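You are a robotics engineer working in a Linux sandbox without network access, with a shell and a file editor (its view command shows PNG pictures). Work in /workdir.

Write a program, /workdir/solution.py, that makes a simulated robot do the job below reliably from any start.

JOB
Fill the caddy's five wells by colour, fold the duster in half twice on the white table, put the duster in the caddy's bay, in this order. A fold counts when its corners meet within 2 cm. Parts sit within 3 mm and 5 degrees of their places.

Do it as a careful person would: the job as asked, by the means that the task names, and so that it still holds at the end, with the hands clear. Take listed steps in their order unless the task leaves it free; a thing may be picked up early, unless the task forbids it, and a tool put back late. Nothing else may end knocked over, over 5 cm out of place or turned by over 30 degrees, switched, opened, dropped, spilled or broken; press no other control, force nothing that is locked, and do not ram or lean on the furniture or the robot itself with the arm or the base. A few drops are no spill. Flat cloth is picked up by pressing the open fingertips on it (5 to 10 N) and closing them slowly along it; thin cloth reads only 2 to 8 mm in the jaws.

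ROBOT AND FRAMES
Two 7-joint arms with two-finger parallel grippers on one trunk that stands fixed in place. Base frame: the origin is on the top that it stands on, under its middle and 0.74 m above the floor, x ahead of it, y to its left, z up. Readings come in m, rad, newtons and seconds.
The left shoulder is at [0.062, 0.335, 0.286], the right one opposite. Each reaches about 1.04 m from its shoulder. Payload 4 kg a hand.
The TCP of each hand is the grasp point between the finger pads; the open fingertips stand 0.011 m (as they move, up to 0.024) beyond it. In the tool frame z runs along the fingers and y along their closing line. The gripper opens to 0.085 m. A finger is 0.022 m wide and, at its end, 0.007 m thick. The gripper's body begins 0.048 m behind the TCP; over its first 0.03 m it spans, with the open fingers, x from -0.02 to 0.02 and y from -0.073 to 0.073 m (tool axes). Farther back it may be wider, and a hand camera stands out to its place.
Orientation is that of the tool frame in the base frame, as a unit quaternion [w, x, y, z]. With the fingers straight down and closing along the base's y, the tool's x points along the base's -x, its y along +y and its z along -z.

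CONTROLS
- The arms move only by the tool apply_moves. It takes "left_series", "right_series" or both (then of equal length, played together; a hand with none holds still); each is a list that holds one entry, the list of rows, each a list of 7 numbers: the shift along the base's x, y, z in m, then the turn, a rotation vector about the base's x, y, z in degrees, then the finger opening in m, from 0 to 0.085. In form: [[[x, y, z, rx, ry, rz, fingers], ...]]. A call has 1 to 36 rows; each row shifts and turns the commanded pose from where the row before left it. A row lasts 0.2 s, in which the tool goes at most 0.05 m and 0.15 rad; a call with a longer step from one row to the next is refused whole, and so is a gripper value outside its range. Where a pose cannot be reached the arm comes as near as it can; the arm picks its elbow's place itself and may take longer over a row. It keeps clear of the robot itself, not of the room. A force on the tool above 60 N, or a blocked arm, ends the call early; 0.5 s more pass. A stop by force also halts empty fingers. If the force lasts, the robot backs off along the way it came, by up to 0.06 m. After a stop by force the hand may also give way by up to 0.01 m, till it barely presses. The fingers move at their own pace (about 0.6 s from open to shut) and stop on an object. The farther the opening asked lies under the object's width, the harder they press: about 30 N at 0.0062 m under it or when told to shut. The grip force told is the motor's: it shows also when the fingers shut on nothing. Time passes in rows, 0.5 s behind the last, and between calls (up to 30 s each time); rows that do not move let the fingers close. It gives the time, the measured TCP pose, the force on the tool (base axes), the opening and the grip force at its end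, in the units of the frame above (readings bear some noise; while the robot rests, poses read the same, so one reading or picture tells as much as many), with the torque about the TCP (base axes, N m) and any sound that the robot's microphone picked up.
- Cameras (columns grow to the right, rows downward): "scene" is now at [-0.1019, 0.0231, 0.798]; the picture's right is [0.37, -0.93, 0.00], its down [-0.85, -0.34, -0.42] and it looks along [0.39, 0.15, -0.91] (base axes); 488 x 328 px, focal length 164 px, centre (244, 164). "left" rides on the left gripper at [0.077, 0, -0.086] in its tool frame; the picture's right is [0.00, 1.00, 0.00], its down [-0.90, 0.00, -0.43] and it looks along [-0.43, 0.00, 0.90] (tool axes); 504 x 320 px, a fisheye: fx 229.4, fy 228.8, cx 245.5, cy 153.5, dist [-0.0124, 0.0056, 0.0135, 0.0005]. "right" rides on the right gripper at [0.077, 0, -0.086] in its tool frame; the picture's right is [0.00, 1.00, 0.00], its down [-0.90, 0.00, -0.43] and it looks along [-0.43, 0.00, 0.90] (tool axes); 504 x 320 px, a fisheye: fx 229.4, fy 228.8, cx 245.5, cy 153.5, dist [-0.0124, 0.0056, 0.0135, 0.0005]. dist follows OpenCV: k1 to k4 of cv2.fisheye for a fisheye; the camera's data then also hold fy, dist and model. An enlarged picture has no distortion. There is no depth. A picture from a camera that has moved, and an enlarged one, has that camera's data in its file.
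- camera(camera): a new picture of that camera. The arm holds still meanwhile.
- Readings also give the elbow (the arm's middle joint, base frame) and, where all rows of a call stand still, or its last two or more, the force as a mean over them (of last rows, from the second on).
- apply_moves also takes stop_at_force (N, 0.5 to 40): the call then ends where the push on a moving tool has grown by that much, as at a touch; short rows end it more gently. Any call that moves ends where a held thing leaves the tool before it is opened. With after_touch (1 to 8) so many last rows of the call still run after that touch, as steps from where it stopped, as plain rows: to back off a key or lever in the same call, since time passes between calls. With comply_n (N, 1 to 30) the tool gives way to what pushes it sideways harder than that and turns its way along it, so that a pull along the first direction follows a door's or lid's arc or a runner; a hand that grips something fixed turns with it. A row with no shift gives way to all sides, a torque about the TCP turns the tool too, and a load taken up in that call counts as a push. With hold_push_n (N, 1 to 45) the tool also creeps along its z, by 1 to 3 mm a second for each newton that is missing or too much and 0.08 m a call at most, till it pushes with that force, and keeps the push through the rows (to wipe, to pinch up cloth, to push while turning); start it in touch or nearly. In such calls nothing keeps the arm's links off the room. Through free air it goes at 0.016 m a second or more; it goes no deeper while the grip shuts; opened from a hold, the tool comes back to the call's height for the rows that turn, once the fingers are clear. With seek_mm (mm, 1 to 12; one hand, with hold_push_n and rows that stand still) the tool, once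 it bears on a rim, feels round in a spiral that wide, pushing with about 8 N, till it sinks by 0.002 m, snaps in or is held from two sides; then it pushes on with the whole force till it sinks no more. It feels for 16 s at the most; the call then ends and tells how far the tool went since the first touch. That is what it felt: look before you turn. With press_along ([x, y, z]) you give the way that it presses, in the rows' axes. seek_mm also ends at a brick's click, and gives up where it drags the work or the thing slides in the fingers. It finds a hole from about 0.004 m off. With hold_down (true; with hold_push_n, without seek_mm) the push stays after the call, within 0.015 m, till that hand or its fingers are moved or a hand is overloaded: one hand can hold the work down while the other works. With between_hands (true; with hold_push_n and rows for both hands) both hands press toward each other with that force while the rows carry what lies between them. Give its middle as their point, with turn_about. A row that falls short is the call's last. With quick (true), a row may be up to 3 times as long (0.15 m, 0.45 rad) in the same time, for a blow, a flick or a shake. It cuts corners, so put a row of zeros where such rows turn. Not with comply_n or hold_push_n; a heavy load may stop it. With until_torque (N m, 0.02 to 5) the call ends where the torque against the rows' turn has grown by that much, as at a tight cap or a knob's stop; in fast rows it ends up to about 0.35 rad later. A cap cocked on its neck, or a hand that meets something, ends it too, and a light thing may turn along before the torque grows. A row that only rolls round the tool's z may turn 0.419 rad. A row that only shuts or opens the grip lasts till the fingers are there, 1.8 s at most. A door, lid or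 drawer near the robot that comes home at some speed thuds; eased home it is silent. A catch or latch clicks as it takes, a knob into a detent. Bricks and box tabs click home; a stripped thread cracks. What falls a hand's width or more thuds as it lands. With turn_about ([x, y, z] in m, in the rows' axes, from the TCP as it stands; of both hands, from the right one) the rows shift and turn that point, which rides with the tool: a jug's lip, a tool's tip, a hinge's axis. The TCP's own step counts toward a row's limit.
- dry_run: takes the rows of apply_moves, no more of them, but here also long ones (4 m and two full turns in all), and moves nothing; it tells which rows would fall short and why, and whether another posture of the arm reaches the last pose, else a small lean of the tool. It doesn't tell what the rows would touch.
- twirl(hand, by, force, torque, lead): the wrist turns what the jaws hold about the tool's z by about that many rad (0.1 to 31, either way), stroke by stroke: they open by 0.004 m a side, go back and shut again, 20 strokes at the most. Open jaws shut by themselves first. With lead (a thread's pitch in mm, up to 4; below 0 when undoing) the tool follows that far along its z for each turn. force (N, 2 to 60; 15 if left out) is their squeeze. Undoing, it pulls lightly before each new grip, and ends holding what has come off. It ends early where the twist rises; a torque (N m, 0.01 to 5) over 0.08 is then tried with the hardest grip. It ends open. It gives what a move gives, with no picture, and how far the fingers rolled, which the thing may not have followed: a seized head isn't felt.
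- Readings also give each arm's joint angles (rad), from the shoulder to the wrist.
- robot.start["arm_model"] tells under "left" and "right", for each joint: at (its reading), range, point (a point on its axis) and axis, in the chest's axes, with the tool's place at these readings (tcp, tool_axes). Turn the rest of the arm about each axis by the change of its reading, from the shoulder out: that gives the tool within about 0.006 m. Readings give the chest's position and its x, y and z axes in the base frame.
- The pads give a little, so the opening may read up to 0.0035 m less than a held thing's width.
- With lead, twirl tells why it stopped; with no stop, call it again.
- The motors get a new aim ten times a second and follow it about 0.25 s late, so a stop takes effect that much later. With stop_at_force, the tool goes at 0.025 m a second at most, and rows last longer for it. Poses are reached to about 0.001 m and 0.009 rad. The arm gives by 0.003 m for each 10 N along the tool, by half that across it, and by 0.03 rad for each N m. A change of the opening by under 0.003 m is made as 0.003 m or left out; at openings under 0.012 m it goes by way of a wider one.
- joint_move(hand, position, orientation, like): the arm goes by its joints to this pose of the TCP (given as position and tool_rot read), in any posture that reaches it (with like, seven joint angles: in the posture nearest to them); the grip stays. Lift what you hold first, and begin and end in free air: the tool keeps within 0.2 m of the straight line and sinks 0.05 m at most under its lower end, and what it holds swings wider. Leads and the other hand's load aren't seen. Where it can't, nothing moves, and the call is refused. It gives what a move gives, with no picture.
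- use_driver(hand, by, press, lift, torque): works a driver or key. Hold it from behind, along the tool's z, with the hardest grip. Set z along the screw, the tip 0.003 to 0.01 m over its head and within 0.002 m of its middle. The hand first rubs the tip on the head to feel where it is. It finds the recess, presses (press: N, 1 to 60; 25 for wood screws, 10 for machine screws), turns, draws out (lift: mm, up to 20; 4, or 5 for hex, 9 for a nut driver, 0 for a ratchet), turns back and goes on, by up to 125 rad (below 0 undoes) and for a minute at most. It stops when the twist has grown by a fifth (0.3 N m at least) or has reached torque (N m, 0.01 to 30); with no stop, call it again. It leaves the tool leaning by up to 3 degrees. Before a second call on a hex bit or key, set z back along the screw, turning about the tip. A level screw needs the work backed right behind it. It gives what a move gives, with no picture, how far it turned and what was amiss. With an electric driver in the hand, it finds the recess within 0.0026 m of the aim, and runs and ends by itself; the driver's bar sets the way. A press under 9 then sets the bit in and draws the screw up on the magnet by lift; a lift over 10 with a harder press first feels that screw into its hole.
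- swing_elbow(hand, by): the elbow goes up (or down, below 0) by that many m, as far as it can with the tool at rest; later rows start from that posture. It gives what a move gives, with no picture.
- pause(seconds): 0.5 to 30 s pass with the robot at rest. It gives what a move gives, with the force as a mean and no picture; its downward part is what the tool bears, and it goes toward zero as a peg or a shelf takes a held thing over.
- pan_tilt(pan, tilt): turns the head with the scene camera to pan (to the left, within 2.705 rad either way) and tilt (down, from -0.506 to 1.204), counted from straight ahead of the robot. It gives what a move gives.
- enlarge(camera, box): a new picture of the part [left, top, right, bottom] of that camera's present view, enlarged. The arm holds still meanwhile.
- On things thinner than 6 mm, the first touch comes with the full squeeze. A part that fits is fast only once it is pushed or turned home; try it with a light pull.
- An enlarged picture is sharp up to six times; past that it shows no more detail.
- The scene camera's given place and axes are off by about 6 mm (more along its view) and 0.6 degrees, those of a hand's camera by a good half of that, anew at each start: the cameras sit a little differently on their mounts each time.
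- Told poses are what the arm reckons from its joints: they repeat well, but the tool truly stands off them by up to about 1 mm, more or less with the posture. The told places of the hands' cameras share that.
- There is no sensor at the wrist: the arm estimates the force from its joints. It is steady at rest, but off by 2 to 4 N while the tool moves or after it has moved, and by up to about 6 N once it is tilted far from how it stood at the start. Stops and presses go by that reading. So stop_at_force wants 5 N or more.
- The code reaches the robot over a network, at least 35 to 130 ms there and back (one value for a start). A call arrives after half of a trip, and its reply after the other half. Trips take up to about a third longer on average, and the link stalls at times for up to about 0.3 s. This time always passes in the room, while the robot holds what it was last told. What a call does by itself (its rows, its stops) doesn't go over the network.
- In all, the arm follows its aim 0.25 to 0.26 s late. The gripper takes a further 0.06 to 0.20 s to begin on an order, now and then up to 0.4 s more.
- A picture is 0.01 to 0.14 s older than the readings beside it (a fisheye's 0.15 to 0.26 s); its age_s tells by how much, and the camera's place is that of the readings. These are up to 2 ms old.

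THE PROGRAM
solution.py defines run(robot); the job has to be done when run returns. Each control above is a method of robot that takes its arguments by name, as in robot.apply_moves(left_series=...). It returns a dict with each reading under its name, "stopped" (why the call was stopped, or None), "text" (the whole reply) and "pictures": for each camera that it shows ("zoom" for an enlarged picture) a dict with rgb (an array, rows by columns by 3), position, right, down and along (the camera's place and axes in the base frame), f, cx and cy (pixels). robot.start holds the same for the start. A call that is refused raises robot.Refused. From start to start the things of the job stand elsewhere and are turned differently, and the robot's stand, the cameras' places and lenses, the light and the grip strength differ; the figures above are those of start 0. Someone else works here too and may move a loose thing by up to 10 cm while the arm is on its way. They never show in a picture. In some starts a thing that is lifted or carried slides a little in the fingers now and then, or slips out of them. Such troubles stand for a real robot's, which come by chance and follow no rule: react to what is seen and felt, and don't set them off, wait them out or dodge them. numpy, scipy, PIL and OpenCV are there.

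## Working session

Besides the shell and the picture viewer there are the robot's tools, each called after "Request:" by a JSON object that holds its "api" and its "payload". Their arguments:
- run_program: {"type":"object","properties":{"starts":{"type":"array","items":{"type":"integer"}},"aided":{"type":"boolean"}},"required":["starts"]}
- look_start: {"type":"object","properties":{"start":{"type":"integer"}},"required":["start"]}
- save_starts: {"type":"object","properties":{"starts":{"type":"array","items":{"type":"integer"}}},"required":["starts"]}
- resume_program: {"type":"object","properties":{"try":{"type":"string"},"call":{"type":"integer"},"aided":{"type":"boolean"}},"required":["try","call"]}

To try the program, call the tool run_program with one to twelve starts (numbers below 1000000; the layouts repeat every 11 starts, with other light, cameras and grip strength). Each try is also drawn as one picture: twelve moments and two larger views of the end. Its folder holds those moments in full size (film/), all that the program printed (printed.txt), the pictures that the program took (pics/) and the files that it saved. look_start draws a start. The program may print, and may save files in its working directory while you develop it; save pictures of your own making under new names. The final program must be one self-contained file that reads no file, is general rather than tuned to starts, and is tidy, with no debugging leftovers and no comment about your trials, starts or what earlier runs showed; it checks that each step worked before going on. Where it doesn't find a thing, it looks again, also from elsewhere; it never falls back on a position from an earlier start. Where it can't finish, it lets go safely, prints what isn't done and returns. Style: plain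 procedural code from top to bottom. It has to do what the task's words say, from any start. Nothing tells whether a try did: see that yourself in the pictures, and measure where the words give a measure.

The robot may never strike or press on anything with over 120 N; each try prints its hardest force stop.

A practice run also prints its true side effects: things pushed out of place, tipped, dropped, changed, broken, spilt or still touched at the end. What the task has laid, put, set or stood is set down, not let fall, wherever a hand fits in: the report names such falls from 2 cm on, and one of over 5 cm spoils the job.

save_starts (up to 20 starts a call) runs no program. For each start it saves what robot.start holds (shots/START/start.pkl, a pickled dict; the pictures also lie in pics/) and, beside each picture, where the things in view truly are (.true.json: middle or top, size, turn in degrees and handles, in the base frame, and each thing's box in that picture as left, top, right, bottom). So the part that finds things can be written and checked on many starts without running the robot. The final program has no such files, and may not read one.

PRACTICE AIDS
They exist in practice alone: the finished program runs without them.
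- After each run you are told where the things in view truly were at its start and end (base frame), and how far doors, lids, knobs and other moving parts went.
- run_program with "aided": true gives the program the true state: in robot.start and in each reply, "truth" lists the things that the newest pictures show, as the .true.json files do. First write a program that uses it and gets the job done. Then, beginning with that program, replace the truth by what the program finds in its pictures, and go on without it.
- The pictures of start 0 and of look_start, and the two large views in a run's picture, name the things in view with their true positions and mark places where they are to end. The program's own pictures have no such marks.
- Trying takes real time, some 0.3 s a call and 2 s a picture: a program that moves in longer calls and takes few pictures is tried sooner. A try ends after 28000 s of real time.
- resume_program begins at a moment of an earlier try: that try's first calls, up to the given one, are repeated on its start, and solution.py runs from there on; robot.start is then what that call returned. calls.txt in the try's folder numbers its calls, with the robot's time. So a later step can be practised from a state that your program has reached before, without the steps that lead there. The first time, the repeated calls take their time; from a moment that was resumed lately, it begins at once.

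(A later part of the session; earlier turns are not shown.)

```bash
cd /workdir; cat src/a_head.py src/b_arm.py src/c_see.py src/d_table.py
```

```text
"""Fill the caddy's wells by colour, spread and fold the duster, lay it in the caddy's bay."""
import itertools

import cv2
import numpy as np
from scipy import ndimage, optimize
from scipy.spatial.transform import Rotation

HANDS = ("left", "right")
OPEN = 0.085
UP = np.array([0.0, 0.0, 1.0])

# What the program knows at the moment: the robot, its last readings and what it has seen.
S = {}


class Stuck(Exception):
    """A step that cannot be finished."""


def unit(v):
    v = np.asarray(v, float)
    return v / (np.linalg.norm(v) + 1e-12)


def wrap(deg):
    return (deg + 180.0) % 360.0 - 180.0


def heading(v):
    return np.degrees(np.arctan2(v[1], v[0]))


def toward(deg):
    return np.array([np.cos(np.radians(deg)), np.sin(np.radians(deg))])


def turned(points, turn):
    return points @ np.array([toward(turn), toward(turn + 90)])


def at(xy, z):
    return np.array([xy[0], xy[1], z], float)


def other(hand):
    return HANDS[1 - HANDS.index(hand)]


# ---------------------------------------------------------------- arms
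# A pose is [x, y, z, yaw, lean, side, opening]: the camera's side of the tool faces the heading
# yaw, the wrist leans that way by lean and sideways by side (degrees). Yaw is not wrapped, so that
# it also tells how the wrist is wound.

UPPER_ARM, FOREARM, WRIST_TO_TCP = 0.421, 0.314, 0.3095
CELL = 0.01
MAP_X, MAP_Y = np.arange(-0.3, 0.85, CELL), np.arange(-0.95, 0.96, CELL)
MAP = np.dstack(np.meshgrid(MAP_X, MAP_Y, indexing="ij"))
POST = [([0.01, 0, 0], [0.01, 0, 0.09], 0.05), ([0, 0, 0.1], [-0.08, 0, 0.7], 0.035)]


def make_pose(xy, z, yaw, lean=0.0, side=0.0, opening=OPEN):
    return np.array([xy[0], xy[1], z, yaw, lean, side, opening], float)


def changed(pose, shift=(0, 0, 0), z=None, opening=None):
    new = pose.copy()
    new[:len(shift)] += shift
    if z is not None:
        new[2] = z
    if opening is not None:
        new[6] = opening
    return new


def axes_of(pose):
    return Rotation.from_euler("ZYX", pose[..., 3:6], degrees=True).as_matrix() * [1.0, -1.0, -1.0]


def tipping(way, angle):
    """The turn that tips an upright tool so that its wrist leads along way."""
    return Rotation.from_rotvec(np.cross(UP, at(way, 0)) * np.radians(angle)).as_matrix()


def oriented(pose, axes):
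    """The pose with the tool's axes replaced, its yaw wound as before."""
    yaw, lean, side = Rotation.from_matrix(axes * [1, -1, -1]).as_euler("ZYX", degrees=True)
    return make_pose(pose, pose[2], pose[3] + wrap(yaw - pose[3]), lean, side, pose[6])


def wrist_of(pose):
    return pose[..., :3] - WRIST_TO_TCP * axes_of(pose)[..., 2]


def bearing(hand, pose):
    """Heading of the wrist as seen from the shoulder."""
    return heading(wrist_of(pose) - S["shoulder"][hand])


def wound(hand, pose):
    """The same pose with the yaw at which the wrist is wound least."""
    new = pose.copy()
    new[3] = bearing(hand, pose) + wrap(pose[3] - bearing(hand, pose))
    return new


def measured_axes(hand):
    w, x, y, z = S["now"][hand + "_tool_rot"]
    return Rotation.from_quat([x, y, z, w]).as_matrix()


def measured(hand):
    """The pose that the readings give, with the opening last asked."""
    pose = oriented(S["aim"][hand], measured_axes(hand))
    pose[:3] = S["now"][hand + "_position"]
    return pose


def resync(hand):
    """Takes the aim from the readings and the winding from the last joint."""
    pose = measured(hand)
    roll = np.degrees(S["now"][hand + "_joint angles"][6]) * (-1 if hand == "left" else 1)
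    expected = bearing(hand, pose) + roll
    pose[3] = expected + wrap(pose[3] - expected)
    S["aim"][hand] = pose


def posture(hand, poses):
    """Elbow, wrist and the room left to the joint limits (below 0: out of reach), elbow up."""
    poses = np.atleast_2d(poses)
    shoulder, axes, wrist = S["shoulder"][hand], axes_of(poses), wrist_of(poses)
    span = wrist - shoulder
    length, flat = np.linalg.norm(span, axis=1), np.hypot(span[:, 0], span[:, 1])
    cosine = (UPPER_ARM ** 2 + length ** 2 - FOREARM ** 2) / (2 * UPPER_ARM * length)
    rise = np.arctan2(span[:, 2], flat) + np.arccos(np.clip(cosine, -1, 1))
    out = span * [1, 1, 0] / flat[:, None]
    elbow = shoulder + UPPER_ARM * (out * np.cos(rise)[:, None] + UP * np.sin(rise)[:, None])
    forearm = (wrist - elbow) / FOREARM
    bent = np.arccos(np.clip(np.sum(forearm * axes[:, :, 2], axis=1), -1, 1))
    hinge = np.cross(forearm, axes[:, :, 2])
    outward = np.cross(axes[:, :, 2], hinge)
    roll = np.degrees(np.arctan2(np.sum(outward * axes[:, :, 1], axis=1), np.sum(outward * axes[:, :, 0], axis=1)))
    nominal = poses[:, 3] - heading(span.T)
    roll = np.radians(nominal + wrap(roll - nominal))
    room = np.min([(length - 0.255) * 5, (0.715 - length) * 5, (flat - 0.12) * 5, 1.97 - bent, bent - 0.2,
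                   2.85 - np.abs(roll)], axis=0)
    return elbow, wrist, room


def tool_balls(opening):
    """Balls (x, y, z, radius in the tool frame) that cover the fingers, the gripper and its camera."""
    finger, knuckle = opening / 2 + 0.004, 0.035 + opening * 0.25
    balls = [(0, s * finger, z, 0.011) for s in (-1, 1) for z in (0.012, -0.005)]
    balls += [(0, s * (finger + 0.008), -0.028, 0.015) for s in (-1, 1)]
    balls += [(0, s * knuckle, z, 0.02) for s in (-1, 0, 1) for z in (-0.068, -0.09)]
    balls += [(0.08, s * 0.012, -0.098, 0.024) for s in (-1, 1)] + [(0.05, 0, -0.13, 0.03)]
    balls += [(0, 0, z, 0.045) for z in (-0.12, -0.17, -0.22, -0.27, -0.31)]
    return np.array(balls)


def to_segment(points, a, b):
    a, b = np.asarray(a, float), np.asarray(b, float)
    along = np.sum((points - a) * (b - a), axis=-1) / (np.sum((b - a) ** 2, axis=-1) + 1e-12)
    return np.linalg.norm(points - a - np.clip(along, 0, 1)[..., None] * (b - a), axis=-1)


def balls_at(poses, load=0.0):
    """The tool's balls at poses; load is how far something in the jaws hangs below the TCP."""
    poses = np.atleast_2d(poses)
    balls = tool_balls(poses[:, 6].max())
    centres = poses[:, None, :3] + np.einsum("nij,kj->nki", axes_of(poses), balls[:, :3])
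    radii = balls[:, 3]
    if load:
        centres = np.concatenate([centres, poses[:, None, :3] - UP * (load - 0.02)], axis=1)
        radii = np.append(radii, 0.02)
    return centres, radii


def gap_to_robot(hand, poses, load=0.0):
    """For each pose, the arm's gap to the post, the arms' feet and its own upper arm."""
    centres, radii = balls_at(poses, load)
    elbow, wrist, _ = posture(hand, poses)
    shoulder = S["shoulder"][hand]
    parts = POST + [(s * [1, 1, 0], s, 0.052) for s in S["shoulder"].values()]
    gaps = [(to_segment(centres, a, b) - r - radii).min(1) for a, b, r in parts]
    gaps.append((to_segment(centres, shoulder, elbow[:, None]) - 0.05 - radii).min(1))
    links = np.concatenate([np.linspace(elbow, wrist, 6), np.linspace(elbow, shoulder, 6)])
    gaps += [to_segment(links, a, b).min(0) - r - 0.05 for a, b, r in POST]
    return np.min(gaps, axis=0)


def gap_between(poses):
    """The gap between the two arms, for each of the poses of both."""
    arms = []
    for hand in HANDS:
        centres, radii = balls_at(poses[hand])
        elbow, wrist, _ = posture(hand, poses[hand])
        links = np.concatenate([np.linspace(elbow, wrist, 6), np.linspace(elbow, S["shoulder"][hand], 7)])
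        arms.append((np.concatenate([centres, links.transpose(1, 0, 2)], axis=1), np.append(radii, [0.05] * 13)))
    (a, a_radii), (b, b_radii) = arms
    return (np.linalg.norm(a[:, :, None] - b[:, None], axis=3) - a_radii[:, None] - b_radii).min((1, 2))


def beside_things(poses, things, load):
    """The tool's balls, the things (x, y, radius, height) near them and the level gaps between them."""
    centres, radii = balls_at(poses, load)
    flat = centres[..., :2].reshape(-1, 2)
    things = np.vstack([things, [9, 9, 0, 0]])
    near = np.all((things[:, :2] > flat.min(0) - 0.12) & (things[:, :2] < flat.max(0) + 0.12), axis=1)
    things = things[near | (things[:, 0] == 9)]
    beside = np.hypot(centres[:, :, None, 0] - things[:, 0], centres[:, :, None, 1] - things[:, 1]) - things[:, 2]
    return centres, radii, things, np.maximum(beside, 0)


def gap_to_things(poses, things, load=0.0):
    """Least gap between the tool at poses and things."""
    centres, radii, things, beside = beside_things(poses, things, load)
    return (np.hypot(beside, np.maximum(centres[:, :, None, 2] - things[:, 3], 0)) - radii[:, None]).min()


def gap_to_table(poses):
    """Least height over the table of the gripper's body, its camera and the wrist."""
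    centres, radii = balls_at(poses)
    return (centres[:, 6:, 2] - radii[6:]).min()


def lowest_clear(poses, things, load, margins):
    """For each pose, the lowest z at which the tool passes over the things with the margin."""
    centres, radii, things, beside = beside_things(poses, things, load)
    over = (radii[None, :, None] + margins[:, None, None]) ** 2 - beside ** 2
    needed = np.where(over > 0, things[:, 3] + np.sqrt(np.maximum(over, 0)), -1).max(2)
    return (needed - centres[..., 2]).max(1) + poses[:, 2]


def fits(hand, poses, things, room=0.02, gap=0.01):
    """Whether the arm reaches all the poses without touching anything."""
    return (posture(hand, poses)[2].min() > room and gap_to_robot(hand, poses).min() > gap
            and gap_to_things(poses, things) > gap)


def line(start, end, step=0.04, turn=7.5):
    """Poses a row apart from start (left out) to end; the opening is set at once."""
    angle = np.degrees(Rotation.from_matrix(axes_of(start).T @ axes_of(end)).magnitude())
    angle = max(angle, np.abs(end - start)[3:6].max())
    count = max(1, int(np.ceil(max(np.linalg.norm((end - start)[:3]) / step, angle / turn) - 1e-6)))
    poses = np.linspace(start, end, count + 1)[1:]
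    poses[:, 6] = end[6]
    return poses


def through(start, stops, step=0.04):
    stops = [start] + list(stops)
    return np.concatenate([line(a, b, step) for a, b in zip(stops, stops[1:])])


def together(start, stops, step=0.02):
    """Poses a row apart for the hands in stops, which reach each stop at the same time."""
    paths = {hand: [] for hand in stops[0]}
    for stop in stops:
        count = max(len(line(start[hand], stop[hand], step)) for hand in paths)
        for hand in paths:
            paths[hand].append(np.linspace(changed(start[hand], opening=stop[hand][6]), stop[hand], count + 1)[1:])
        start = stop
    return {hand: np.concatenate(parts) for hand, parts in paths.items()}


def paced(poses, step, turn=0.135):
    """The way through poses (the first one left out), cut into rows of equal effort."""
    axes = axes_of(poses)
    turns = Rotation.from_matrix(axes[1:] @ axes[:-1].transpose(0, 2, 1)).magnitude()
    effort = np.maximum(np.linalg.norm(np.diff(poses[:, :3], axis=0), axis=1) / step, turns / turn)
    effort = np.concatenate([[0], np.cumsum(effort + 1e-9)])
    marks = np.linspace(0, effort[-1], int(np.ceil(effort[-1])) + 1)[1:]
    rows = np.array([np.interp(marks, effort, column) for column in poses.T]).T
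    rows[:, 6] = poses[-1, 6]
    return rows


def rows_of(start, poses):
    chain = np.vstack([start, poses])
    axes = axes_of(chain)
    turns = Rotation.from_matrix(axes[1:] @ axes[:-1].transpose(0, 2, 1)).as_rotvec(degrees=True)
    return np.hstack([np.diff(chain[:, :3], axis=0), turns, np.clip(chain[1:, 6:], 0, OPEN)]).tolist()


def in_reach(hand, poses):
    """Asks the robot whether it can follow the poses from where the hand stands."""
    keep = np.unique(np.round(np.linspace(0, len(poses) - 1, min(len(poses), 36))).astype(int))
    try:
        reply = S["robot"].dry_run(**{hand + "_series": [rows_of(S["aim"][hand], poses[keep])]})
    except S["robot"].Refused:
        return False
    return "fall short" not in reply["text"]


def play(paths, **options):
    """Plays the poses of one or both hands; tells whether they got to the end."""
    count = max(len(poses) for poses in paths.values())
    paths = {hand: np.vstack([poses] + [poses[-1]] * (count - len(poses))) for hand, poses in paths.items()}
    calls = -(-count // 36)
    for part in np.array_split(np.arange(count), calls):
        series = {hand + "_series": [rows_of(S["aim"][hand], poses[part])] for hand, poses in paths.items()}
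        S["now"] = S["robot"].apply_moves(**series, **options)
        arrived = not S["now"]["stopped"]
        for hand, poses in paths.items():
            S["aim"][hand] = poses[part[-1]].copy()
            off = np.abs(measured(hand) - S["aim"][hand])
            missed = off[:3].max() > 0.008 or off[3:6].max() > 3
            if S["now"]["stopped"] or missed or "hold_push_n" in options:
                S["aim"][hand] = measured(hand)
            arrived = arrived and not missed
        if not arrived:
            return False
    return True


def move(hand, *stops, step=0.04, **options):
    return play({hand: through(S["aim"][hand], stops, step)}, **options)


def move_together(*stops, step=0.02, **options):
    return play(together(S["aim"], stops, step), **options)


def grip(hand, opening):
    return move(hand, changed(S["aim"][hand], opening=opening))


def width(hand):
    return S["now"][hand + "_width"]


def rest(seconds=0.5):
    S["now"] = S["robot"].pause(seconds=seconds)


def route(hand, start, goal, shape, things, load, least):
    """A clear way round the shoulder, as low as may be, or None; shape bends it and twists the tool."""
    shoulder = S["shoulder"][hand][:2]
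    a, b = start[:2] - shoulder, goal[:2] - shoulder
    t = np.linspace(0, 1, 31)
    bump = np.sin(np.pi * t)
    radius = np.linalg.norm(a) * (1 - t) + np.linalg.norm(b) * t + bump * (shape[0] * (1 - t) + shape[1] * t)
    poses = np.linspace(start, goal, len(t))
    poses[:, :2] = shoulder + radius[:, None] * toward(heading(a) * (1 - t) + heading(b) * t).T
    poses[:, 3] += bump * shape[2]
    poses[:, 6] = max(start[6], goal[6], width(hand))
    ease = np.minimum(1, 5 * bump)
    z = np.maximum(lowest_clear(poses, things, load, 0.003 + 0.019 * ease), least)
    z[[0, -1]] = np.maximum(z[[0, -1]], [start[2], goal[2]])
    run = np.concatenate([[0], np.cumsum(np.linalg.norm(np.diff(poses[:, :2], axis=0), axis=1))])
    for _ in range(12):
        poses[:, 2] = (ndimage.maximum_filter1d(z, 3) - np.abs(run[:, None] - run) * (1.0 if load else 0.4)).max(1)
        if poses[:, 2].max() > 0.5:
            return None
        tight = (posture(hand, poses)[2] < 0.03 * ease - 0.03) | (gap_to_robot(hand, poses, load) < 0.022 * ease - 0.01)
        if not tight[1:-1].any():
            apart = gap_between({hand: poses, other(hand): S["aim"][other(hand)]}) > 0.025 * ease - 0.01
            return np.vstack([start, poses, goal]) if apart[1:-1].all() else None
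        z = np.where(tight, poses[:, 2] + 0.025, z)
    return None


def travel(hand, goal, load=0.0, least=0.1, step=0.042, things=None):
    """Takes the hand to goal by a clear way; a load is kept low over open table. Tells if it got there."""
< truncated lines 366-368 >
... np.linalg.norm(goal[:2] - start[:2]) > 0.1
    bends = (0.0, -0.14, -0.07, 0.07, 0.14) if load and far else (0.0,)
    ways = []
    for shapes in (itertools.product(bends, bends, (0, -50, 50) if load and far else (0,)),
                   ((b, b, twist) for b in (0.0, -0.08, 0.08, 0.16) for twist in (0, -45, 45))):
        for shape in shapes:
            poses = route(hand, start, goal, shape, things, load, least)
            if poses is not None:
                poses = paced(poses, step, 0.1 if load else 0.135)
                ways.append((len(poses) + (drop_risk(poses, load) if load else 0), poses))
        if ways and (load or min(way[1][:, 2].max() for way in ways) < max(start[2], goal[2]) + 0.08):
            break
    for _, poses in sorted(ways, key=lambda way: way[0])[:5]:
        if in_reach(hand, poses):
            return play({hand: poses})
    return False


def parked(hand):
    s = 1 if hand == "left" else -1
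    return make_pose(S["shoulder"][hand][:2] + 0.3 * toward(60 * s), 0.38, 75 * s, -10, opening=S["aim"][hand][6])


def unwind(hand, goal):
    """Goes by the joints to goal, elbow up and wrist unwound."""
    x, y, z, w = Rotation.from_matrix(axes_of(goal)).as_quat()
    s = -1 if hand == "left" else 1
    first = s * np.radians(bearing(hand, goal))
    S["now"] = S["robot"].joint_move(hand=hand, position=goal[:3].tolist(), orientation=[w, x, y, z],
                                     like=[first, 0.2, 0, 1.5, 0, 1.4, s * np.radians(goal[3]) - first])
    resync(hand)


def park(*hands):
    """Takes the hands up and aside, out of the head camera's view of the table's middle."""
    for hand in hands:
        goal = parked(hand)
        if np.abs(S["aim"][hand] - goal)[:3].max() < 0.01:
            continue
        if abs(S["now"][hand + "_joint angles"][2]) < 0.5 and travel(hand, goal, least=0.14):
            continue
        now = S["aim"][hand]
        move(hand, changed(now, z=max(now[2], 0.4)), changed(now, (min(0, 0.38 - now[0]), 0), z=0.41))
        try:
            unwind(hand, goal)
        except S["robot"].Refused:
            if not travel(hand, goal):
                raise Stuck(f"the {hand} arm can't get out of the way")


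# ---------------------------------------------------------------- cameras and colours

HUES = {"purple": 262, "yellow": 49, "green": 130, "red": 0, "blue": 220, "orange": 25}
HUE_SPREAD = {"purple": 22, "yellow": 12, "green": 35, "red": 12, "blue": 18, "orange": 14}


def camera_pose(pic):
    """Place and axes (rows: right, down, along) of a picture's camera, with its mount's correction."""
    axes = np.array([pic["right"], pic["down"], pic["along"]], float)
    fix = S["mount"][pic["camera"]]
    return pic["position"] + fix[:3] @ axes, Rotation.from_rotvec(fix[3:]).as_matrix() @ axes


def bend(pic, theta):
    k = pic["dist"]
    t2 = theta * theta
    return theta * (1 + t2 * (k[0] + t2 * (k[1] + t2 * (k[2] + t2 * k[3]))))


def project(pic, points):
    """Pixels (column, row) of points given in the base frame."""
    place, axes = pic["pose"]
    c = (np.asarray(points, float) - place) @ axes.T
    if pic.get("model") == "fisheye":
        r = np.hypot(c[..., 0], c[..., 1]) + 1e-12
        scale = bend(pic, np.minimum(np.arctan2(r, c[..., 2]), 1.5)) / r
    else:
        scale = 1 / np.maximum(c[..., 2], 1e-6)
    return c[..., :2] * scale[..., None] * [pic["f"], pic.get("fy", pic["f"])] + pic["middle"]


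def rays(pic, pixels):
    """Unit directions in the base frame of the lines of sight through pixels."""
    m = (np.asarray(pixels, float) - pic["middle"]) / [pic["f"], pic.get("fy", pic["f"])]
    r = np.linalg.norm(m, axis=-1) + 1e-12
    theta = np.arctan(r)
    if pic.get("model") == "fisheye":
        theta = r.copy()
        for _ in range(6):
            theta = theta * r / bend(pic, theta)
    d = np.concatenate([m * (np.sin(theta) / r)[..., None], np.cos(theta)[..., None]], axis=-1)
    return d @ pic["pose"][1]


def on_level(pic, pixels, z):
    """Where the lines of sight through pixels meet the level z."""
    d, place = rays(pic, pixels), pic["pose"][0]
    return place + d * ((z - place[2]) / np.minimum(d[..., 2], -1e-3))[..., None]


def sample(image, pixels, outside=0.0):
    return ndimage.map_coordinates(image, [pixels[..., 1], pixels[..., 0]], order=1, cval=outside)


def prepare(pic, camera):
    """Adds to a picture its corrected pose and its white-balanced hue, saturation and value."""
    pic = dict(pic, camera=camera, middle=np.array([pic["cx"], pic["cy"]]) - 0.5)
    pic["pose"] = camera_pose(pic)
    rgb = cv2.GaussianBlur(pic["rgb"].astype(np.float32), (0, 0), 0.6) + 1
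    top = rgb.max(2)
    pale = 1 - rgb.min(2) / top < 0.25
    if camera not in S["white"] and pale.sum() > 500:
        white = np.median(rgb[pale & (top >= np.percentile(top[pale], 60))], axis=0)
        S["white"][camera] = white / white.mean()
    pic["balanced"] = (rgb / S["white"].get(camera, 1.0) / 255).astype(np.float32)
    pic["hsv"] = cv2.cvtColor(pic["balanced"], cv2.COLOR_RGB2HSV)
    return pic


def colour_map(pic, colour):
    """How much each pixel is of the colour, from 0 to 1."""
    if colour not in pic:
        h, s, v = np.moveaxis(pic["hsv"], 2, 0)
        near = np.clip(2.5 * (1.2 - np.abs(wrap(h - HUES[colour])) / HUE_SPREAD[colour]), 0, 1)
        pale = {"orange": 0.42, "yellow": 0.3, "green": 0.1}.get(colour, 0.17)
        dark = 0.14 if colour == "yellow" else 0.06
        pic[colour] = near * np.clip((s - pale) / 0.17, 0, 1) * np.clip((v - dark) / 0.06, 0, 1)
    return pic[colour]


def look(camera, points=None):
    """A new picture; with points, an enlarged one of the part of the view that holds them."""
    if points is None:
        return prepare(S["robot"].camera(camera=camera)["pictures"][camera], camera)
    lens = S["lens"][camera]
    place, axes = camera_pose(lens)
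    if camera != "scene":
        turn = measured_axes(camera) @ lens["tool"].T
        place, axes = S["now"][camera + "_position"] + turn @ (place - lens["tcp"]), axes @ turn.T
    pixels = project(dict(lens, pose=(place, axes)), np.reshape(points, (-1, 3)))
    size = np.array(lens["rgb"].shape[1::-1])
    low, high = np.clip(pixels.min(0), 0, size - 40), np.clip(pixels.max(0), 40, size)
    middle, half = (low + high) / 2, np.maximum(high - low, 40) / 2
    box = np.concatenate([np.maximum(middle - half, 0), np.minimum(middle + half, size)])
    reply = S["robot"].enlarge(camera=camera, box=[int(round(edge)) for edge in box])
    return prepare(reply["pictures"]["zoom"], camera)


def around(xy, reach, low=0.0, high=0.0):
    """Points on the rims of an upright cylinder."""
    ring = np.asarray(xy)[:2] + reach * toward(np.arange(0, 360, 15)).T
    return np.array([at(p, z) for z in (low, high) for p in ring])


def from_above(pic, image, places, z=0.0, outside=0.0):
    """What image shows at places (an array of x, y) on the level z."""
    points = np.concatenate([places, np.full(places.shape[:-1] + (1,), z)], axis=-1)
    return sample(image, project(pic, points), outside)


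def square(middle, reach, cell):
    steps = np.arange(-reach, reach + cell / 2, cell)
    return np.dstack(np.meshgrid(middle[0] + steps, middle[1] + steps, indexing="ij"))


def climb(score, start, steps):
    """The parameters near start at which score is highest."""
    start, steps = np.asarray(start, float), np.asarray(steps, float)
    simplex = np.vstack([np.zeros(len(start)), np.eye(len(start))])
    best = optimize.minimize(lambda u: -score(start + u * steps), simplex[0], method="Nelder-Mead",
                             options={"initial_simplex": simplex, "xatol": 0.02, "fatol": 1e-3})
    return start + best.x * steps, -best.fun


def calibrate(camera, sightings):
    """Corrects a camera's mount from sightings (picture, pixel, key, z, place or None)."""
    keys = sorted({key for _, _, key, _, place in sightings if place is None})
    first = [next(on_level(p, pixel, z)[:2] for p, pixel, k, z, _ in sightings if k == key) for key in keys]
    prior = np.array([0.006] * 3 + [0.01] * 3) * (1.0 if camera == "scene" else 0.6)

    def misses(u):
        S["mount"][camera] = u[:6]
        out = [u[:6] / prior]
        for pic, pixel, key, z, place in sightings:
            pic["pose"] = camera_pose(pic)
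            place = u[6:].reshape(-1, 2)[keys.index(key)] if place is None else place
            out.append((on_level(pic, pixel, z)[:2] - place) / 0.0007)
        return np.concatenate(out)

    start = np.concatenate([S["mount"][camera]] + first)
    best = optimize.least_squares(misses, start, loss="soft_l1" if keys else "cauchy", f_scale=3.0, x_scale=0.001).x
    misses(best)
    return dict(zip(keys, best[6:].reshape(-1, 2)))


def view(hand, target, distance, slant, turns):
    """Brings the hand's camera to look at target, slant off the vertical, from the first turn that fits."""
    outward = heading(np.asarray(target[:2]) - S["shoulder"][hand][:2])
    for turn in turns:
        pose = make_pose((0, 0), 0, outward + turn, slant - 18.0)
        eye = target + distance * at(toward(pose[3]) * np.sin(np.radians(slant)), np.cos(np.radians(slant)))
        pose[:3] = eye - axes_of(pose) @ [0.077, 0, -0.086]
        pose = wound(hand, pose)
        if fits(hand, pose, obstacles(), gap=0.02):
            park(other(hand))
            if travel(hand, pose):
                rest()
                return True
    return False


# ---------------------------------------------------------------- the table and what stands on it

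LEAFLET = (0.42, 0.134, 0.265)  # the length of its sloping face, how far back the top edge is, and how high


def obstacles(but=None, duster=True):
    """What the tools have to keep clear of, as rows (x, y, radius, height)."""
    rows = [S["tall"], S["heap"]] if duster else [S["tall"]]
    if S["wells"]:
        rows.append(bay_walls())
    for part in PARTS:
        colour = part["colour"]
        if colour in S["wells"]:
            top = WELL_FLOOR + part["height"] if colour in S["filled"] else WELL_TOP
            rows.append([[*S["wells"][colour], part["radius"] + 0.005, top]])
        if colour in S["loose"] and colour != but:
            foot, axis = S["loose"][colour]
            top = part["height"] if axis[2] > 0.7 else 2 * part["radius"]
            rows.append([[*(foot + axis * part["height"] * t)[:2], part["radius"], top] for t in (0, 0.5, 1)])
    return np.vstack(rows)


def note_heap(pic):
    """Notes where the duster lies, as a thing to keep clear of."""
    cells = MAP[::2, ::2]
    seen = from_above(pic, colour_map(pic, "orange"), cells, 0.025) > 0.5
    places = cells[seen & (cells[..., 0] > -0.1) & (cells[..., 0] < 0.55) & (np.abs(cells[..., 1]) < 0.45)]
    S["heap"] = np.column_stack([places, np.full(len(places), 0.012), np.full(len(places), 0.075)])


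def on_leaflet(stands, spots):
    """Points of the leaflet's face for its stands (x, y, heading); spots are (across, up), 0 to 1 on the face."""
    stands = np.atleast_2d(stands)
    front = toward(stands[:, 2]).T[:, None]
    across, up = spots[:, :1] - 0.5, spots[:, 1:]
    flat = stands[:, None, :2] + front * LEAFLET[1] * (0.5 - up) + front[..., ::-1] * [-1, 1] * LEAFLET[0] * across
    return np.concatenate([flat, np.broadcast_to(LEAFLET[2] * up, flat.shape[:2] + (1,))], axis=2)


def find_leaflet(pic, value):
    """Where the leaflet stands (x, y, the heading of its face), by its print and then by its outline."""
    paper = ndimage.grey_closing(value, 9)
    plain = ndimage.minimum_filter(pic["hsv"][..., 1], 9) < 0.13
    printed = (paper - value > 0.1 * paper) & (paper > 0.78) & plain & (ndimage.maximum_filter(colour_map(pic, "orange"), 7) < 0.3)
    dense = np.clip(ndimage.uniform_filter(printed.astype(float), 11) / 0.15, 0, 1)
    inside = np.array(list(itertools.product(np.linspace(0.06, 0.94, 7), np.linspace(0.1, 0.9, 4))))
    rim = np.array([spot for t in np.linspace(0.04, 0.96, 16) for spot in ((t, 0), (t, 1), (0, t), (1, t))])
    outward = ((rim == 1) * 1.0 - (rim == 0)) / [LEAFLET[0], LEAFLET[2]]

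    def shown(image, stands, spots):
        return sample(image, project(pic, on_leaflet(stands, spots)))

    def edges(stand):
        steps = [shown(value, stand, rim + outward * d) for d in (-0.004, 0.004)]
        return np.sqrt(np.minimum(np.abs(steps[0] - steps[1]), 0.25)).mean()

    stands = np.array([(x, y, turn + 180 * (x > 0.2)) for x in np.arange(-0.25, 0.56, 0.02)
                       for y in np.arange(-0.7, 0.71, 0.03) for turn in range(-56, 57, 8)])
    scores = shown(dense, stands, inside).mean(1) - shown(dense, stands, (rim + 0.04 * outward)[::5]).mean(1)
    rough = stands[np.argmax(scores)]
    near = rough + list(itertools.product(np.arange(-0.03, 0.031, 0.006), np.arange(-0.04, 0.041, 0.008), range(-8, 9, 2)))
    stand, clear = climb(edges, max(near, key=edges), [0.003, 0.004, 1])
    trace("leaflet", rough, scores.max(), stand, clear)
    return stand if scores.max() > 0.35 else None


def survey_table(pic):
    """Finds the table's far edge, a wall behind it if there is one, and the standing leaflet."""
    pic["pose"] = camera_pose(pic)
    note_heap(pic)
    places = np.dstack(np.meshgrid(np.arange(0.1, 0.85, 0.0025), np.arange(-0.25, 0.25, 0.0025), indexing="ij"))
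    x = places[..., 0]
    saturation, value = (from_above(pic, pic["hsv"][..., k], places) for k in (1, 2))
    white = np.median(value[(x < 0.35) & (saturation < 0.15)])
    duster = (from_above(pic, colour_map(pic, "orange"), places) > 0.3) & (x < 0.4)
    top = ((saturation < 0.15) & (value > 0.7 * white) | duster).mean(1)
    S["edge"] = x[np.argmax((top < 0.4) & (x[:, 0] > 0.3)), 0] - 0.005

    board = ndimage.grey_closing(value, 9)
    wall = (board - value > 0.13 * board)[(x > S["edge"] + 0.1) & (value > 0)].mean() > 0.03
    rows = [[S["edge"] + 0.015, y, 0.015, 1.0] for y in np.arange(-0.9, 0.9, 0.02)] if wall else []
    S["wall"], S["leaflet"] = wall, find_leaflet(pic, pic["hsv"][..., 2] / white)
    if S["leaflet"] is not None:
        spots = np.array(list(itertools.product(np.linspace(0, 1, 22), np.linspace(-0.04, 1, 14))))
        spots = np.vstack([spots, [(t, up) for t in np.linspace(0, 1, 22) for up in (1.2, 1.4)]])
        rows += [[x, y, 0.006, min(z + 0.02, 0.275)] for x, y, z in on_leaflet(S["leaflet"], spots)[0]]
    S["tall"] = np.reshape(rows, (-1, 4))
    trace("table", S["edge"], wall)


def drop_risk(poses, load):
    """What a slip on this way would cost: falls from high up, near an edge or onto other things."""
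    xy = poses[:, :2]
    things = obstacles()
    things = things[things[:, 3] < 0.5]
    beside = (np.linalg.norm(xy[:, None] - things[:, :2], axis=2) - things[:, 2]).min(1)
    brink = 0 if S["wall"] else np.clip((xy[:, 0] - S["edge"] + 0.14) / 0.1, 0, 2) ** 2
    fall = poses[:, 2] - load
    return np.sum(fall * 25 + np.clip(1 - beside / 0.06, 0, 1) * 3 + brink * (2 + fall * 60))
```

```bash
cd /workdir; cat src/g_duster.py src/h_cloth.py
```

```text
# ---------------------------------------------------------------- seeing the duster

SIDE = 0.309
FINE = 0.001


def left_of(way):
    return np.array([-way[1], way[0]])


def duster_patch(pic, places, z):
    """Which of the places belong to the largest orange patch on the table."""
    orange = (from_above(pic, colour_map(pic, "orange"), places, z) > 0.5) & (places[..., 0] < S["edge"] + 0.01)
    labels, count = ndimage.label(orange)
    if not count:
        return orange
    return ndimage.binary_fill_holes(labels == 1 + np.argmax(np.bincount(labels[orange])[1:]))


def map_duster(pic, spots, z):
    """What the picture shows round the spots, seen from above: places, the duster's patch and its shade."""
    low, high = spots.min(0) - 0.04, spots.max(0) + 0.04
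    places = np.dstack(np.meshgrid(np.arange(low[0], high[0], FINE), np.arange(low[1], high[1], FINE), indexing="ij"))
    shade = np.log(from_above(pic, pic["balanced"][..., 1], places, z, 1.0) + 0.02).astype(np.float32)
    return {"pic": pic, "places": places, "patch": duster_patch(pic, places, z), "shade": shade}


def see_duster(z=0.002):
    """Maps the duster with the head's camera, or with a hand's where that can't see it."""
    for hand, place in [("scene", None)] + [(h, (0.2, y)) for y in (0, 0.3, -0.3) for h in HANDS]:
        if hand == "scene" or view(hand, at(place, 0), 0.45, 10, (0, 40, -40)):
            wide = look(hand, [[x, y, 0] for x in (-0.15, 0.65) for y in (-0.6, 0.6)] if hand == "scene" else None)
            spots = MAP[duster_patch(wide, MAP, z)]
            if len(spots) > 50:
                close = look(hand, [around(spot, 0.03, z, z) for spot in spots[::5]])
                return map_duster(close, spots, z)
    raise Stuck("the duster was not found on the table")


def nudged(image, shift):
    """The map as seen shift (in cells) further on."""
    return cv2.warpAffine(image, np.array([[1, 0, -shift[1]], [0, 1, -shift[0]]], float), image.shape[::-1],
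                          borderMode=cv2.BORDER_REPLICATE)


def along_line(image, way, first, last):
    """The map's mean from first to last cells along way."""
    steps = np.arange(first, last + 1, 2)
    return sum(nudged(image, way * step) for step in steps) / len(steps)


def read_map(seen, image, spots):
    return ndimage.map_coordinates(image, np.moveaxis((spots - seen["places"][0, 0]) / FINE, -1, 0), order=1, mode="nearest")


def free_depth(seen, tip, inward):
    """How far in from a corner's tip the cloth lies smooth."""
    depths = np.arange(0.018, 0.08, 0.002)
    spots = tip + depths[:, None, None] * inward + np.linspace(-0.006, 0.006, 5)[:, None] * left_of(inward)
    shade = read_map(seen, ndimage.gaussian_filter(seen["shade"], 1.5), spots)
    rough = np.abs(shade - np.median(shade[:4])).max(1) > 0.2
    return depths[np.argmax(rough)] if rough.any() else depths[-1]


def find_corners(seen):
    """The duster's corners that show, where two dark hems end at a right angle, the clearest first."""
    shade, patch = ndimage.gaussian_filter(seen["shade"], 0.8), seen["patch"].astype(np.float32)
    turns = np.arange(0, 360, 10)
    arms = np.zeros((2, len(turns)) + patch.shape, np.float32)
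    for k, turn in enumerate(turns):
        way = toward(turn)
        across = left_of(way) * 5.5
        inner, outer = nudged(shade, across) - shade, nudged(shade, -across) - shade
        hem = np.clip(np.minimum(np.minimum(inner, outer + 0.08), 0.95 - inner) / 0.28, 0, 1) * patch * nudged(patch, across)
        for side, sign in enumerate((1, -1)):
            beyond = along_line(hem, sign * way, -15, -7)
            arms[side, (k + side * 18) % 36] = along_line(hem, sign * way, 7, 25) - 0.5 * beyond
    scores = np.array([np.minimum(arms[0], np.roll(arms[1], -spread, axis=0)) - 0.04 * abs(spread - 9) for spread in (8, 9, 10)])
    best = scores.max((0, 1))
    corners = []
    for i, j in np.argwhere((best == ndimage.maximum_filter(best, 21)) & (best > 0.45)):
        spread, k = np.unravel_index(np.argmax(scores[:, :, i, j]), scores.shape[:2])
        inward = toward(turns[k] + 40 + 5 * spread)
        tip = seen["places"][i, j] - 0.0035 * inward
        outside = np.round([i, j] + 11 * toward(heading(inward) + np.array([-110, 110, 180])).T).astype(int)
        bare = 1 - patch[tuple(np.clip(outside, 0, np.array(patch.shape) - 1).T)].mean()
        if all(np.linalg.norm(tip - corner["tip"]) > 0.01 for corner in corners):
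            corners.append({"tip": tip, "inward": inward, "clear": best[i, j], "bare": bare, "depth": free_depth(seen, tip, inward)})
    return sorted(corners, key=lambda corner: -corner["clear"])


def outline_of(seen):
    """The points of the duster's outline, the way into the cloth at each, and which lie on the dark hem."""
    contours, _ = cv2.findContours(seen["patch"].astype(np.uint8), cv2.RETR_EXTERNAL, cv2.CHAIN_APPROX_NONE)
    outline = seen["places"][0, 0] + max(contours, key=len)[:, 0, ::-1] * FINE
    inward = toward(heading((np.roll(outline, -8, axis=0) - np.roll(outline, 8, axis=0)).T) + 90).T
    shades = [read_map(seen, seen["shade"], outline + depth * inward) for depth in (0.002, 0.01)]
    return outline, inward, ndimage.median_filter(shades[1] - shades[0], 9, mode="wrap") > 0.22


def four_corners(seen, hemmed=False):
    """Where the sides of a four-sided patch meet, anticlockwise: the tip and the ways to the next and the last corner.

    With hemmed, only the hem counts as a side. A corner whose sides don't show is None.
    """
    outline, inward, hem = outline_of(seen)
    box = cv2.boxPoints(cv2.minAreaRect((outline * 1000).astype(np.float32))).astype(float) / 1000
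    box = box[np.argsort(heading((box - box.mean(0)).T))]
    corners = []
    for k, rough in enumerate(box):
        sides, lines = [box[k - 3] - rough, box[k - 1] - rough], []
        for side, across in (sides, sides[::-1]):
            along, off = (outline - rough) @ unit(side), (outline - rough) @ unit(across)
            near = (along > 0.025) & (along < 0.48 * np.linalg.norm(side)) & (off < 0.045) & (inward @ unit(across) > 0.9)
            points = outline[near & (hem | (not hemmed))]
            if len(points) > 0.14 * np.linalg.norm(side) / FINE:
                fit = cv2.fitLine((points * 1000).astype(np.float32), cv2.DIST_HUBER, 0, 0.01, 0.01).ravel().astype(float)
                lines.append((fit[:2] * np.sign(fit[:2] @ side), fit[2:] / 1000))
        if len(lines) < 2 or abs(lines[0][0] @ lines[1][0]) > 0.4:
            corners.append(None)
            continue
        tip = np.linalg.solve([left_of(way) for way, _ in lines], [left_of(way) @ point for way, point in lines])
        corners.append({"tip": tip, "ways": [way for way, _ in lines]})
    return corners


def edge_middles(seen):
    """For each edge of a duster that lies nearly flat, its middle and the way in from there, or None.

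    The middle is measured from each corner from which the hem runs smooth, with no second layer near.
    """
    outline, inward, hem = outline_of(seen)
    corners, middles = four_corners(seen, hemmed=True), []
    shade, steps = ndimage.gaussian_filter(seen["shade"], 2), np.arange(0.075, 0.246, 0.004)
    for k in range(4):
        marks = []
        for corner, side in ((corners[k], 0), (corners[k - 3], 1)):
            if corner is not None:
                way = corner["ways"][side]
                spots, across = corner["tip"] + steps[:, None] * way, left_of(way) * (1 - 2 * side)
                half = spots[steps < 0.19]
                if (read_map(seen, seen["patch"] * 1.0, spots + 0.02 * across).min() > 0.5
                        and np.linalg.norm(half[:, None] - outline[hem], axis=2).min(1).max() < 0.009
                        and np.ptp(read_map(seen, shade, half + 0.018 * across)) < 0.3):
                    marks.append(corner["tip"] + SIDE / 2 * way)
        if not marks or np.linalg.norm(marks[0] - marks[-1]) > 0.018:
            middles.append(None)
            continue
        near = np.argsort(np.linalg.norm(outline - np.mean(marks, axis=0), axis=1))[:30]
        middles.append({"spot": outline[near].mean(0), "inward": unit(inward[near].mean(0)), "marks": len(marks)})
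    return middles


def creases_of(seen):
    """The pairs of facing edge middles by which the duster can be folded, the surest first."""
    middles = edge_middles(seen)
    pairs = [(a, b) for a, b in zip(middles, middles[2:])
             if a and b and 0.28 < np.linalg.norm(a["spot"] - b["spot"]) < 0.32 and a["inward"] @ b["inward"] < -0.95]
    return sorted(pairs, key=lambda pair: abs(pair[0]["inward"][0]) - pair[0]["marks"] - pair[1]["marks"])


def sides_of(corners):
    return np.linalg.norm(np.roll(corners, -1, axis=0) - corners, axis=1)


def share_open(seen):
    return seen["patch"].sum() * (FINE / SIDE) ** 2


def unmoved(seen):
    """Whether the head's camera shows no cloth beside the place where the duster was seen."""
    if seen["pic"]["camera"] != "scene":
        return True
    spots = seen["places"][seen["patch"]][::400]
    places = square(spots.mean(0), 0.33, 0.002)
    pic = look("scene", [around(spot, 0.07) for spot in spots])
    now, before = (from_above(p, colour_map(p, "orange"), places, 0.002) > 0.5 for p in (pic, seen["pic"]))
    value = from_above(pic, pic["hsv"][..., 2], places, 0.002)
    now &= value > 0.5 * np.median(value[before])
    new = now & ~ndimage.binary_dilation(before, iterations=2) & (places[..., 0] < S["edge"] - 0.005)
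    new &= ndimage.binary_propagation(now & before, mask=now)
    trace("unmoved", new.sum(), now.sum())
    return new.sum() < 60


def folded_corners(seen, way):
    """The corners of the folded duster, anticlockwise, first the two of the side that faces way; None if it isn't four-sided."""
    corners = four_corners(seen)
    if None in corners:
        return None
    tips = np.array([corner["tip"] for corner in corners])
    return np.roll(tips, -np.argmax((tips + np.roll(tips, -1, axis=0)) @ way), axis=0)


# ---------------------------------------------------------------- pinching and laying cloth

# Ways of laying hanging cloth. stops: how far before their end the hands pass, how high, and how far
# they are tipped ahead. The cloth ends from behind to ahead of the hands and half to either side.
KITE = dict(stops=((-0.37, 0.44, 0), (-0.35, 0.4, 0), (0, 0.05, 0)), behind=0.38, ahead=0.03, half=0.07, overhang=-0.06, ease=45)
SHEET = dict(stops=((-0.33, 0.34, 0), (-0.32, 0.31, 0), (-0.265, 0.275, 0), (-0.16, 0.165, 0), (-0.06, 0.065, 0), (0, 0.036, 0)),
             behind=0.285, ahead=0.025, half=0.155, overhang=0.1, ease=30)
STRIP = dict(stops=((-0.2, 0.2, 0), (-0.19, 0.175, 0), (-0.13, 0.145, 0), (-0.07, 0.1, 0), (-0.03, 0.05, 0), (0, 0.032, 0)),
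             behind=0.15, ahead=0.01, half=0.155, overhang=0.05, ease=15)
PACK = dict(stops=((-0.23, 0.195, 20), (-0.22, 0.17, 20), (-0.16, 0.14, 25), (-0.1, 0.095, 35), (-0.06, 0.058, 40),
                   (-0.035, 0.041, 45), (0, 0.041, 45)), behind=0.155, ahead=0.01, half=0.08, overhang=0.05, ease=0)
EASINGS = np.array(sorted(itertools.product(range(-30, 31, 10), repeat=2), key=lambda tilt: np.hypot(*tilt)))
LEEWAY = 0.012 * toward(np.arange(0, 360, 90)).T  # how far from its planned place cloth may come to lie
FOUR_LAYERS, EIGHT_LAYERS = 0.0035, 0.0046  # the least that the jaws read on them
TIPS = 0.0225  # how far the half-shut fingertips stand beyond the TCP


def fingertips(pose):
    return pose[..., :2] + TIPS * axes_of(pose)[..., :2, 2]


def eased(hand, pose, most):
    """The pose, tilted about the fingertips as little as the arm needs, or None; on the table the jaws stay level."""
    tilts = EASINGS[(np.hypot(*EASINGS.T) <= most) & ((EASINGS[:, 1] == 0) | (pose[2] > 0.045))]
    poses = np.tile(pose, (len(tilts), 1))
    poses[:, 4:6] += tilts
    poses[:, :2] += fingertips(pose) - fingertips(poses)
    poses = poses[posture(hand, poses)[2] > 0.04][:12]
    good = poses[gap_to_robot(hand, poses) > 0.012] if len(poses) else poses
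    return good[0] if len(good) else None


def passable(paths, things):
    """Whether the hands can follow the paths, clear of things and of each other."""
    return (all(fits(hand, poses, things, 0.0, 0.005) for hand, poses in paths.items())
            and (len(paths) < 2 or gap_between(paths).min() > 0.005))


def pinch_poses(hand, spot, closing, opening, slack=0):
    """The poses in which the hand can pinch at spot, closing along that heading or slack beside it."""
    poses = []
    for turn, off in itertools.product((90, -90), sorted({-slack, 0, slack})):
        pose = eased(hand, wound(hand, make_pose(spot, 0.025, closing + turn + off, opening=opening)), 20)
        if pose is not None and fits(hand, np.array([pose, changed(pose, z=0.1)]), obstacles(duster=False), 0.0):
            poses.append(pose)
    return poses


def pinch_choices(*pinches, slack=0):
    """All ways in which the hands can make the pinches (spot, closing, opening), one each."""
    choices = []
    for hands in itertools.permutations(HANDS, len(pinches)):
        poses = [pinch_poses(hand, *pinch, slack) for hand, pinch in zip(hands, pinches)]
        choices += [dict(zip(hands, choice)) for choice in itertools.product(*poses)]
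    return [grips for grips in choices if len(grips) < 2 or gap_between(grips).min() > 0.015]


def carried(grips, place, turn, way, tilt, ease):
    """The grips moved as one, their middle to place, turned and tipped; None if they can't get there."""
    middle = np.mean([pose[:3] for pose in grips.values()], axis=0)
    turning = tipping(way, tilt) @ Rotation.from_euler("z", turn, degrees=True).as_matrix()
    moved = {}
    for hand, pose in grips.items():
        new = oriented(changed(pose, (0, 0, 0, turn), opening=0.0), turning @ axes_of(pose))
        new[:3] = place + turning @ (pose[:3] - middle)
        moved[hand] = eased(hand, new, ease)
        if moved[hand] is None:
            return None
    return moved


def spanned(grips, span):
    """The grips of both hands, moved apart until their fingertips are span from each other."""
    apart = fingertips(grips["left"]) - fingertips(grips["right"])
    shift = (unit(apart) * span - apart) / 2
    return {"left": changed(grips["left"], shift), "right": changed(grips["right"], -shift)}


def in_cloths_way():
    """What the cloth has to keep clear of on the table, as rows (x, y, radius)."""
    things = obstacles(duster=False)
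    feet = [[0.01, 0, 0.055]] + [[*shoulder[:2], 0.07] for shoulder in S["shoulder"].values()]
    return np.vstack([feet, things[:, :3] + np.outer(things[:, 3] > 0.1, [0, 0, 0.03])])


def places_to_lay(lay, way):
    """Where the hands may end so that the cloth lies on the open table, and what each place costs."""
    things = in_cloths_way()[:, None]
    middles = np.array(list(itertools.product(np.arange(0.15, 0.5, 0.015), np.arange(-0.24, 0.25, 0.03))))
    ends = middles + way * (lay["behind"] - lay["ahead"]) / 2
    along, across = (things[..., :2] - ends) @ way, np.abs((things[..., :2] - ends) @ left_of(way))
    good = np.ones(len(ends), bool)
    for behind, gap, overhang in ((lay["behind"], 0.025, -0.008), (-lay["stops"][0][0], 0.0, lay["overhang"])):
        beyond = np.maximum(np.maximum(-behind - along, along - lay["ahead"]), 0)
        good &= (np.hypot(beyond, np.maximum(across - lay["half"], 0)) - things[..., 2]).min(0) > gap
        good &= ends[:, 0] + max(way[0] * lay["ahead"], -way[0] * behind) + lay["half"] * abs(way[1]) < S["edge"] + overhang
    return ends[good], np.linalg.norm(middles[good] - [min(S["edge"] - 0.175, 0.4), 0], axis=1)


def plan_lay(choices, leads, lay, liked, suits=lambda stop, way: True):
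    """Picks grips among the choices and the stops by which they lay the cloth on the table, or None.

    leads are the headings, as the cloth is held now, that may go first; liked(grips) are the best to lay along;
    suits(last stop, way) tells whether the work can go on from where the cloth would then lie.
    """
    options = []
    for direction in range(-180, 180, 15):
        ends, costs = places_to_lay(lay, toward(direction))
        for grips, lead in itertools.product(choices, leads):
            turn = wrap(direction - lead)
            winding = max(abs(pose[3] - bearing(hand, pose)) + 2 * abs(pose[4]) for hand, pose in grips.items())
            cost = 0.0004 * abs(turn) + 0.0002 * winding + 0.002 * np.abs(wrap(direction - np.array(liked(grips)))).min()
            options += [(cost + extra, grips, turn, toward(direction), end) for end, extra in zip(ends, costs)]
    things, top = obstacles(duster=False), lay["stops"][0][1]
    for cost, grips, turn, way, end in sorted(options, key=lambda option: option[0])[:4000]:
        stops = []
        for back, z, tilt in lay["stops"][::-1]:
            stops.insert(0, carried(grips, at(end + back * way, z), turn, way, tilt, lay["ease"]))
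            if stops[0] is None:
                break
        else:
            middle = np.mean([pose[:3] for pose in grips.values()], axis=0)
            stops.insert(0, carried(grips, at(middle, max(middle[2], min(top, 0.3))), 0, way, 0, lay["ease"]))
            if stops[0] is not None and suits(stops[-1], way) and passable(together(grips, stops, 0.05), things):
                trace("plan", cost, turn, way, end, {hand: pose[3:6] for hand, pose in grips.items()})
                return {"grips": grips, "stops": stops, "way": way, "lead": toward(heading(way) - turn)}
    trace("no plan", len(choices), len(options))
    return None


def holding(*hands):
    return all(S["aim"][hand][6] == 0 and width(hand) > 0.0006 for hand in hands)


def touch(grips, seen):
    """Sets the fingertips on the cloth in the poses, if it still lies as seen; tells whether they stand there."""
    for hand, pose in grips.items():
        if not travel(hand, changed(pose, z=0.1), things=obstacles(duster=False)):
            return False
    if not move_together({hand: changed(pose, z=0.075) for hand, pose in grips.items()}) or (seen and not unmoved(seen)):
        return False
    move_together({hand: changed(pose, z=0.045) for hand, pose in grips.items()})
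    for hand in grips:
        move(hand, changed(S["aim"][hand], z=0.005), step=0.004, stop_at_force=5)
    return True


def pinch(grips, seen, push=7):
    """Pinches the cloth in the poses, if it still lies as seen; tells whether the jaws hold it."""
    if not touch(grips, seen):
        return False
    wide = max(pose[6] for pose in grips.values())
    openings = [wide, wide, *np.arange(wide, 0.015, -0.008), 0]
    play({hand: np.array([changed(S["aim"][hand], opening=opening) for opening in openings]) for hand in grips},
         hold_push_n=push, press_along=[0, 0, -1])
    rest()
    trace("pinched", [(hand, measured(hand)[2], width(hand)) for hand in grips])
    return holding(*grips)


def spread_fingers(shifts, opening, push):
    """Opens the pressed fingers on the cloth while the hands shift, and lifts them off."""
    shares = np.append([0] * 4, np.linspace(0, 1, 17))
    play({hand: np.array([changed(S["aim"][hand], share * shift, opening=max(S["aim"][hand][6], share * opening)) for share in shares])
          for hand, shift in shifts.items()}, hold_push_n=push, press_along=[0, 0, -1])
    move_together({hand: changed(S["aim"][hand], z=0.08) for hand in shifts})


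def iron(seen, corners):
    """Smooths out what pinches have left in the corners: pressed fingers spread along each diagonal, then across it."""
    def effort(grips):
        return sum(np.abs(pose - S["aim"][hand])[:6] @ [300, 300, 0, 1, 3, 3] for hand, pose in grips.items())

    for inset, turn, slide in ((0.066, 0, 0.036), (0.036, 90, 0.0)):
        spots = [(corner["tip"] + inset * corner["inward"], heading(corner["inward"]) + turn, 0.08) for corner in corners]
        choices = pinch_choices(*spots, slack=20)
        if not choices:
            for corner in corners if len(corners) > 1 and not turn else ():
                iron(seen, [corner])
                park(*HANDS)
            return
        grips = {hand: changed(pose, opening=0.004) for hand, pose in min(choices, key=effort).items()}
        if not touch(grips, None if turn else seen):
            return
        spread_fingers({hand: -slide * corner["inward"] for hand, corner in zip(grips, corners)}, 0.08, 10)


def slide(seen, corners, suits):
    """Slides the folded duster under pressed fingers to the nearest place whose corners suit; gives its turn, or None."""
    middle, things = corners.mean(0), in_cloths_way()

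    def moved(place, turn, share=1.0):
        return middle + share * (place - middle) + turned(corners - middle, share * turn)

    def clear(tips):
        return tips[:, 0].max() < S["edge"] - 0.015 and all(
            (to_segment(things[:, :2], a, b) - things[:, 2]).min() > 0 for a, b in zip(tips, np.roll(tips, 1, axis=0)))

    places = np.array(list(itertools.product(np.arange(0.2, 0.5, 0.02), np.arange(-0.21, 0.28, 0.03))))
    for place, turn in sorted(itertools.product(places, range(-180, 180, 15)),
                              key=lambda goal: np.linalg.norm(goal[0] - middle) + 0.001 * abs(goal[1])):
        if not (all(clear(moved(place, turn, share)) for share in (1, 0.8, 0.6))
                and all(suits(moved(place, turn) + shift) for shift in LEEWAY)):
            continue
        for hand in sorted(HANDS, key=lambda hand: abs(np.linalg.norm(S["shoulder"][hand][:2] - (place + middle) / 2) - 0.42)):
            yaw = heading((place + middle) / 2 - S["shoulder"][hand][:2])
            start, end = make_pose(middle, 0.02, yaw - turn / 2, opening=0.08), make_pose(place, 0.02, yaw + turn / 2, opening=0.08)
            if passable({hand: line(start, end)}, obstacles(duster=False)):
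                trace("slide", hand, middle, place, turn)
                if not touch({hand: start}, seen):
                    return 0
                start = S["aim"][hand]
                play({hand: np.vstack([start, line(start, changed(end, z=start[2]), 0.012, 5.5)])}, hold_push_n=5, press_along=[0, 0, -1])
                move(hand, changed(S["aim"][hand], z=0.09))
                return S["aim"][hand][3] - start[3]
    return None


def follow(plan):
    """Lifts the cloth and lays it by the plan; tells whether it is still held at the end."""
    done = move_together(*plan["stops"][:2], step=0.025)
    rest()
    done = done and holding(*plan["grips"]) and move_together(*plan["stops"][2:], step=0.018)
    rest()
    trace("laid", done, [width(hand) for hand in plan["grips"]])
    return done and holding(*plan["grips"])


def let_go(*hands, opening=0.022):
    """Opens the jaws and draws the hands back along their fingers."""
    play({hand: np.array([changed(S["aim"][hand], opening=max(opening, S["aim"][hand][6]))] * 3) for hand in hands})
    move_together({hand: changed(S["aim"][hand], -0.07 * axes_of(S["aim"][hand])[:, 2]) for hand in hands})


def kite_headings(grips):
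    return [90 if "left" in grips else -90]


def put_down():
    """Gets the duster out of the hands, laid on the table, and the arms out of the way."""
    rest()
    held = sorted((hand for hand in HANDS if holding(hand)), key=lambda hand: S["aim"][hand][0])
    for hand in HANDS:
        now = S["aim"][hand]
        if hand not in held[:1] and now[2] < 0.35:
            let_go(hand)
        elif hand not in held[:1]:
            grip(hand, 0.03)
    if held:
        hand = held[0]
        if S["aim"][hand][2] > 0.07:
            park(other(hand))
            plan = plan_lay([{hand: S["aim"][hand]}], range(0, 360, 45), KITE, kite_headings)
            if plan is None or not follow(plan):
                move(hand, changed(S["aim"][hand], z=0.06), stop_at_force=10)
        let_go(hand)
    park(*HANDS)
```

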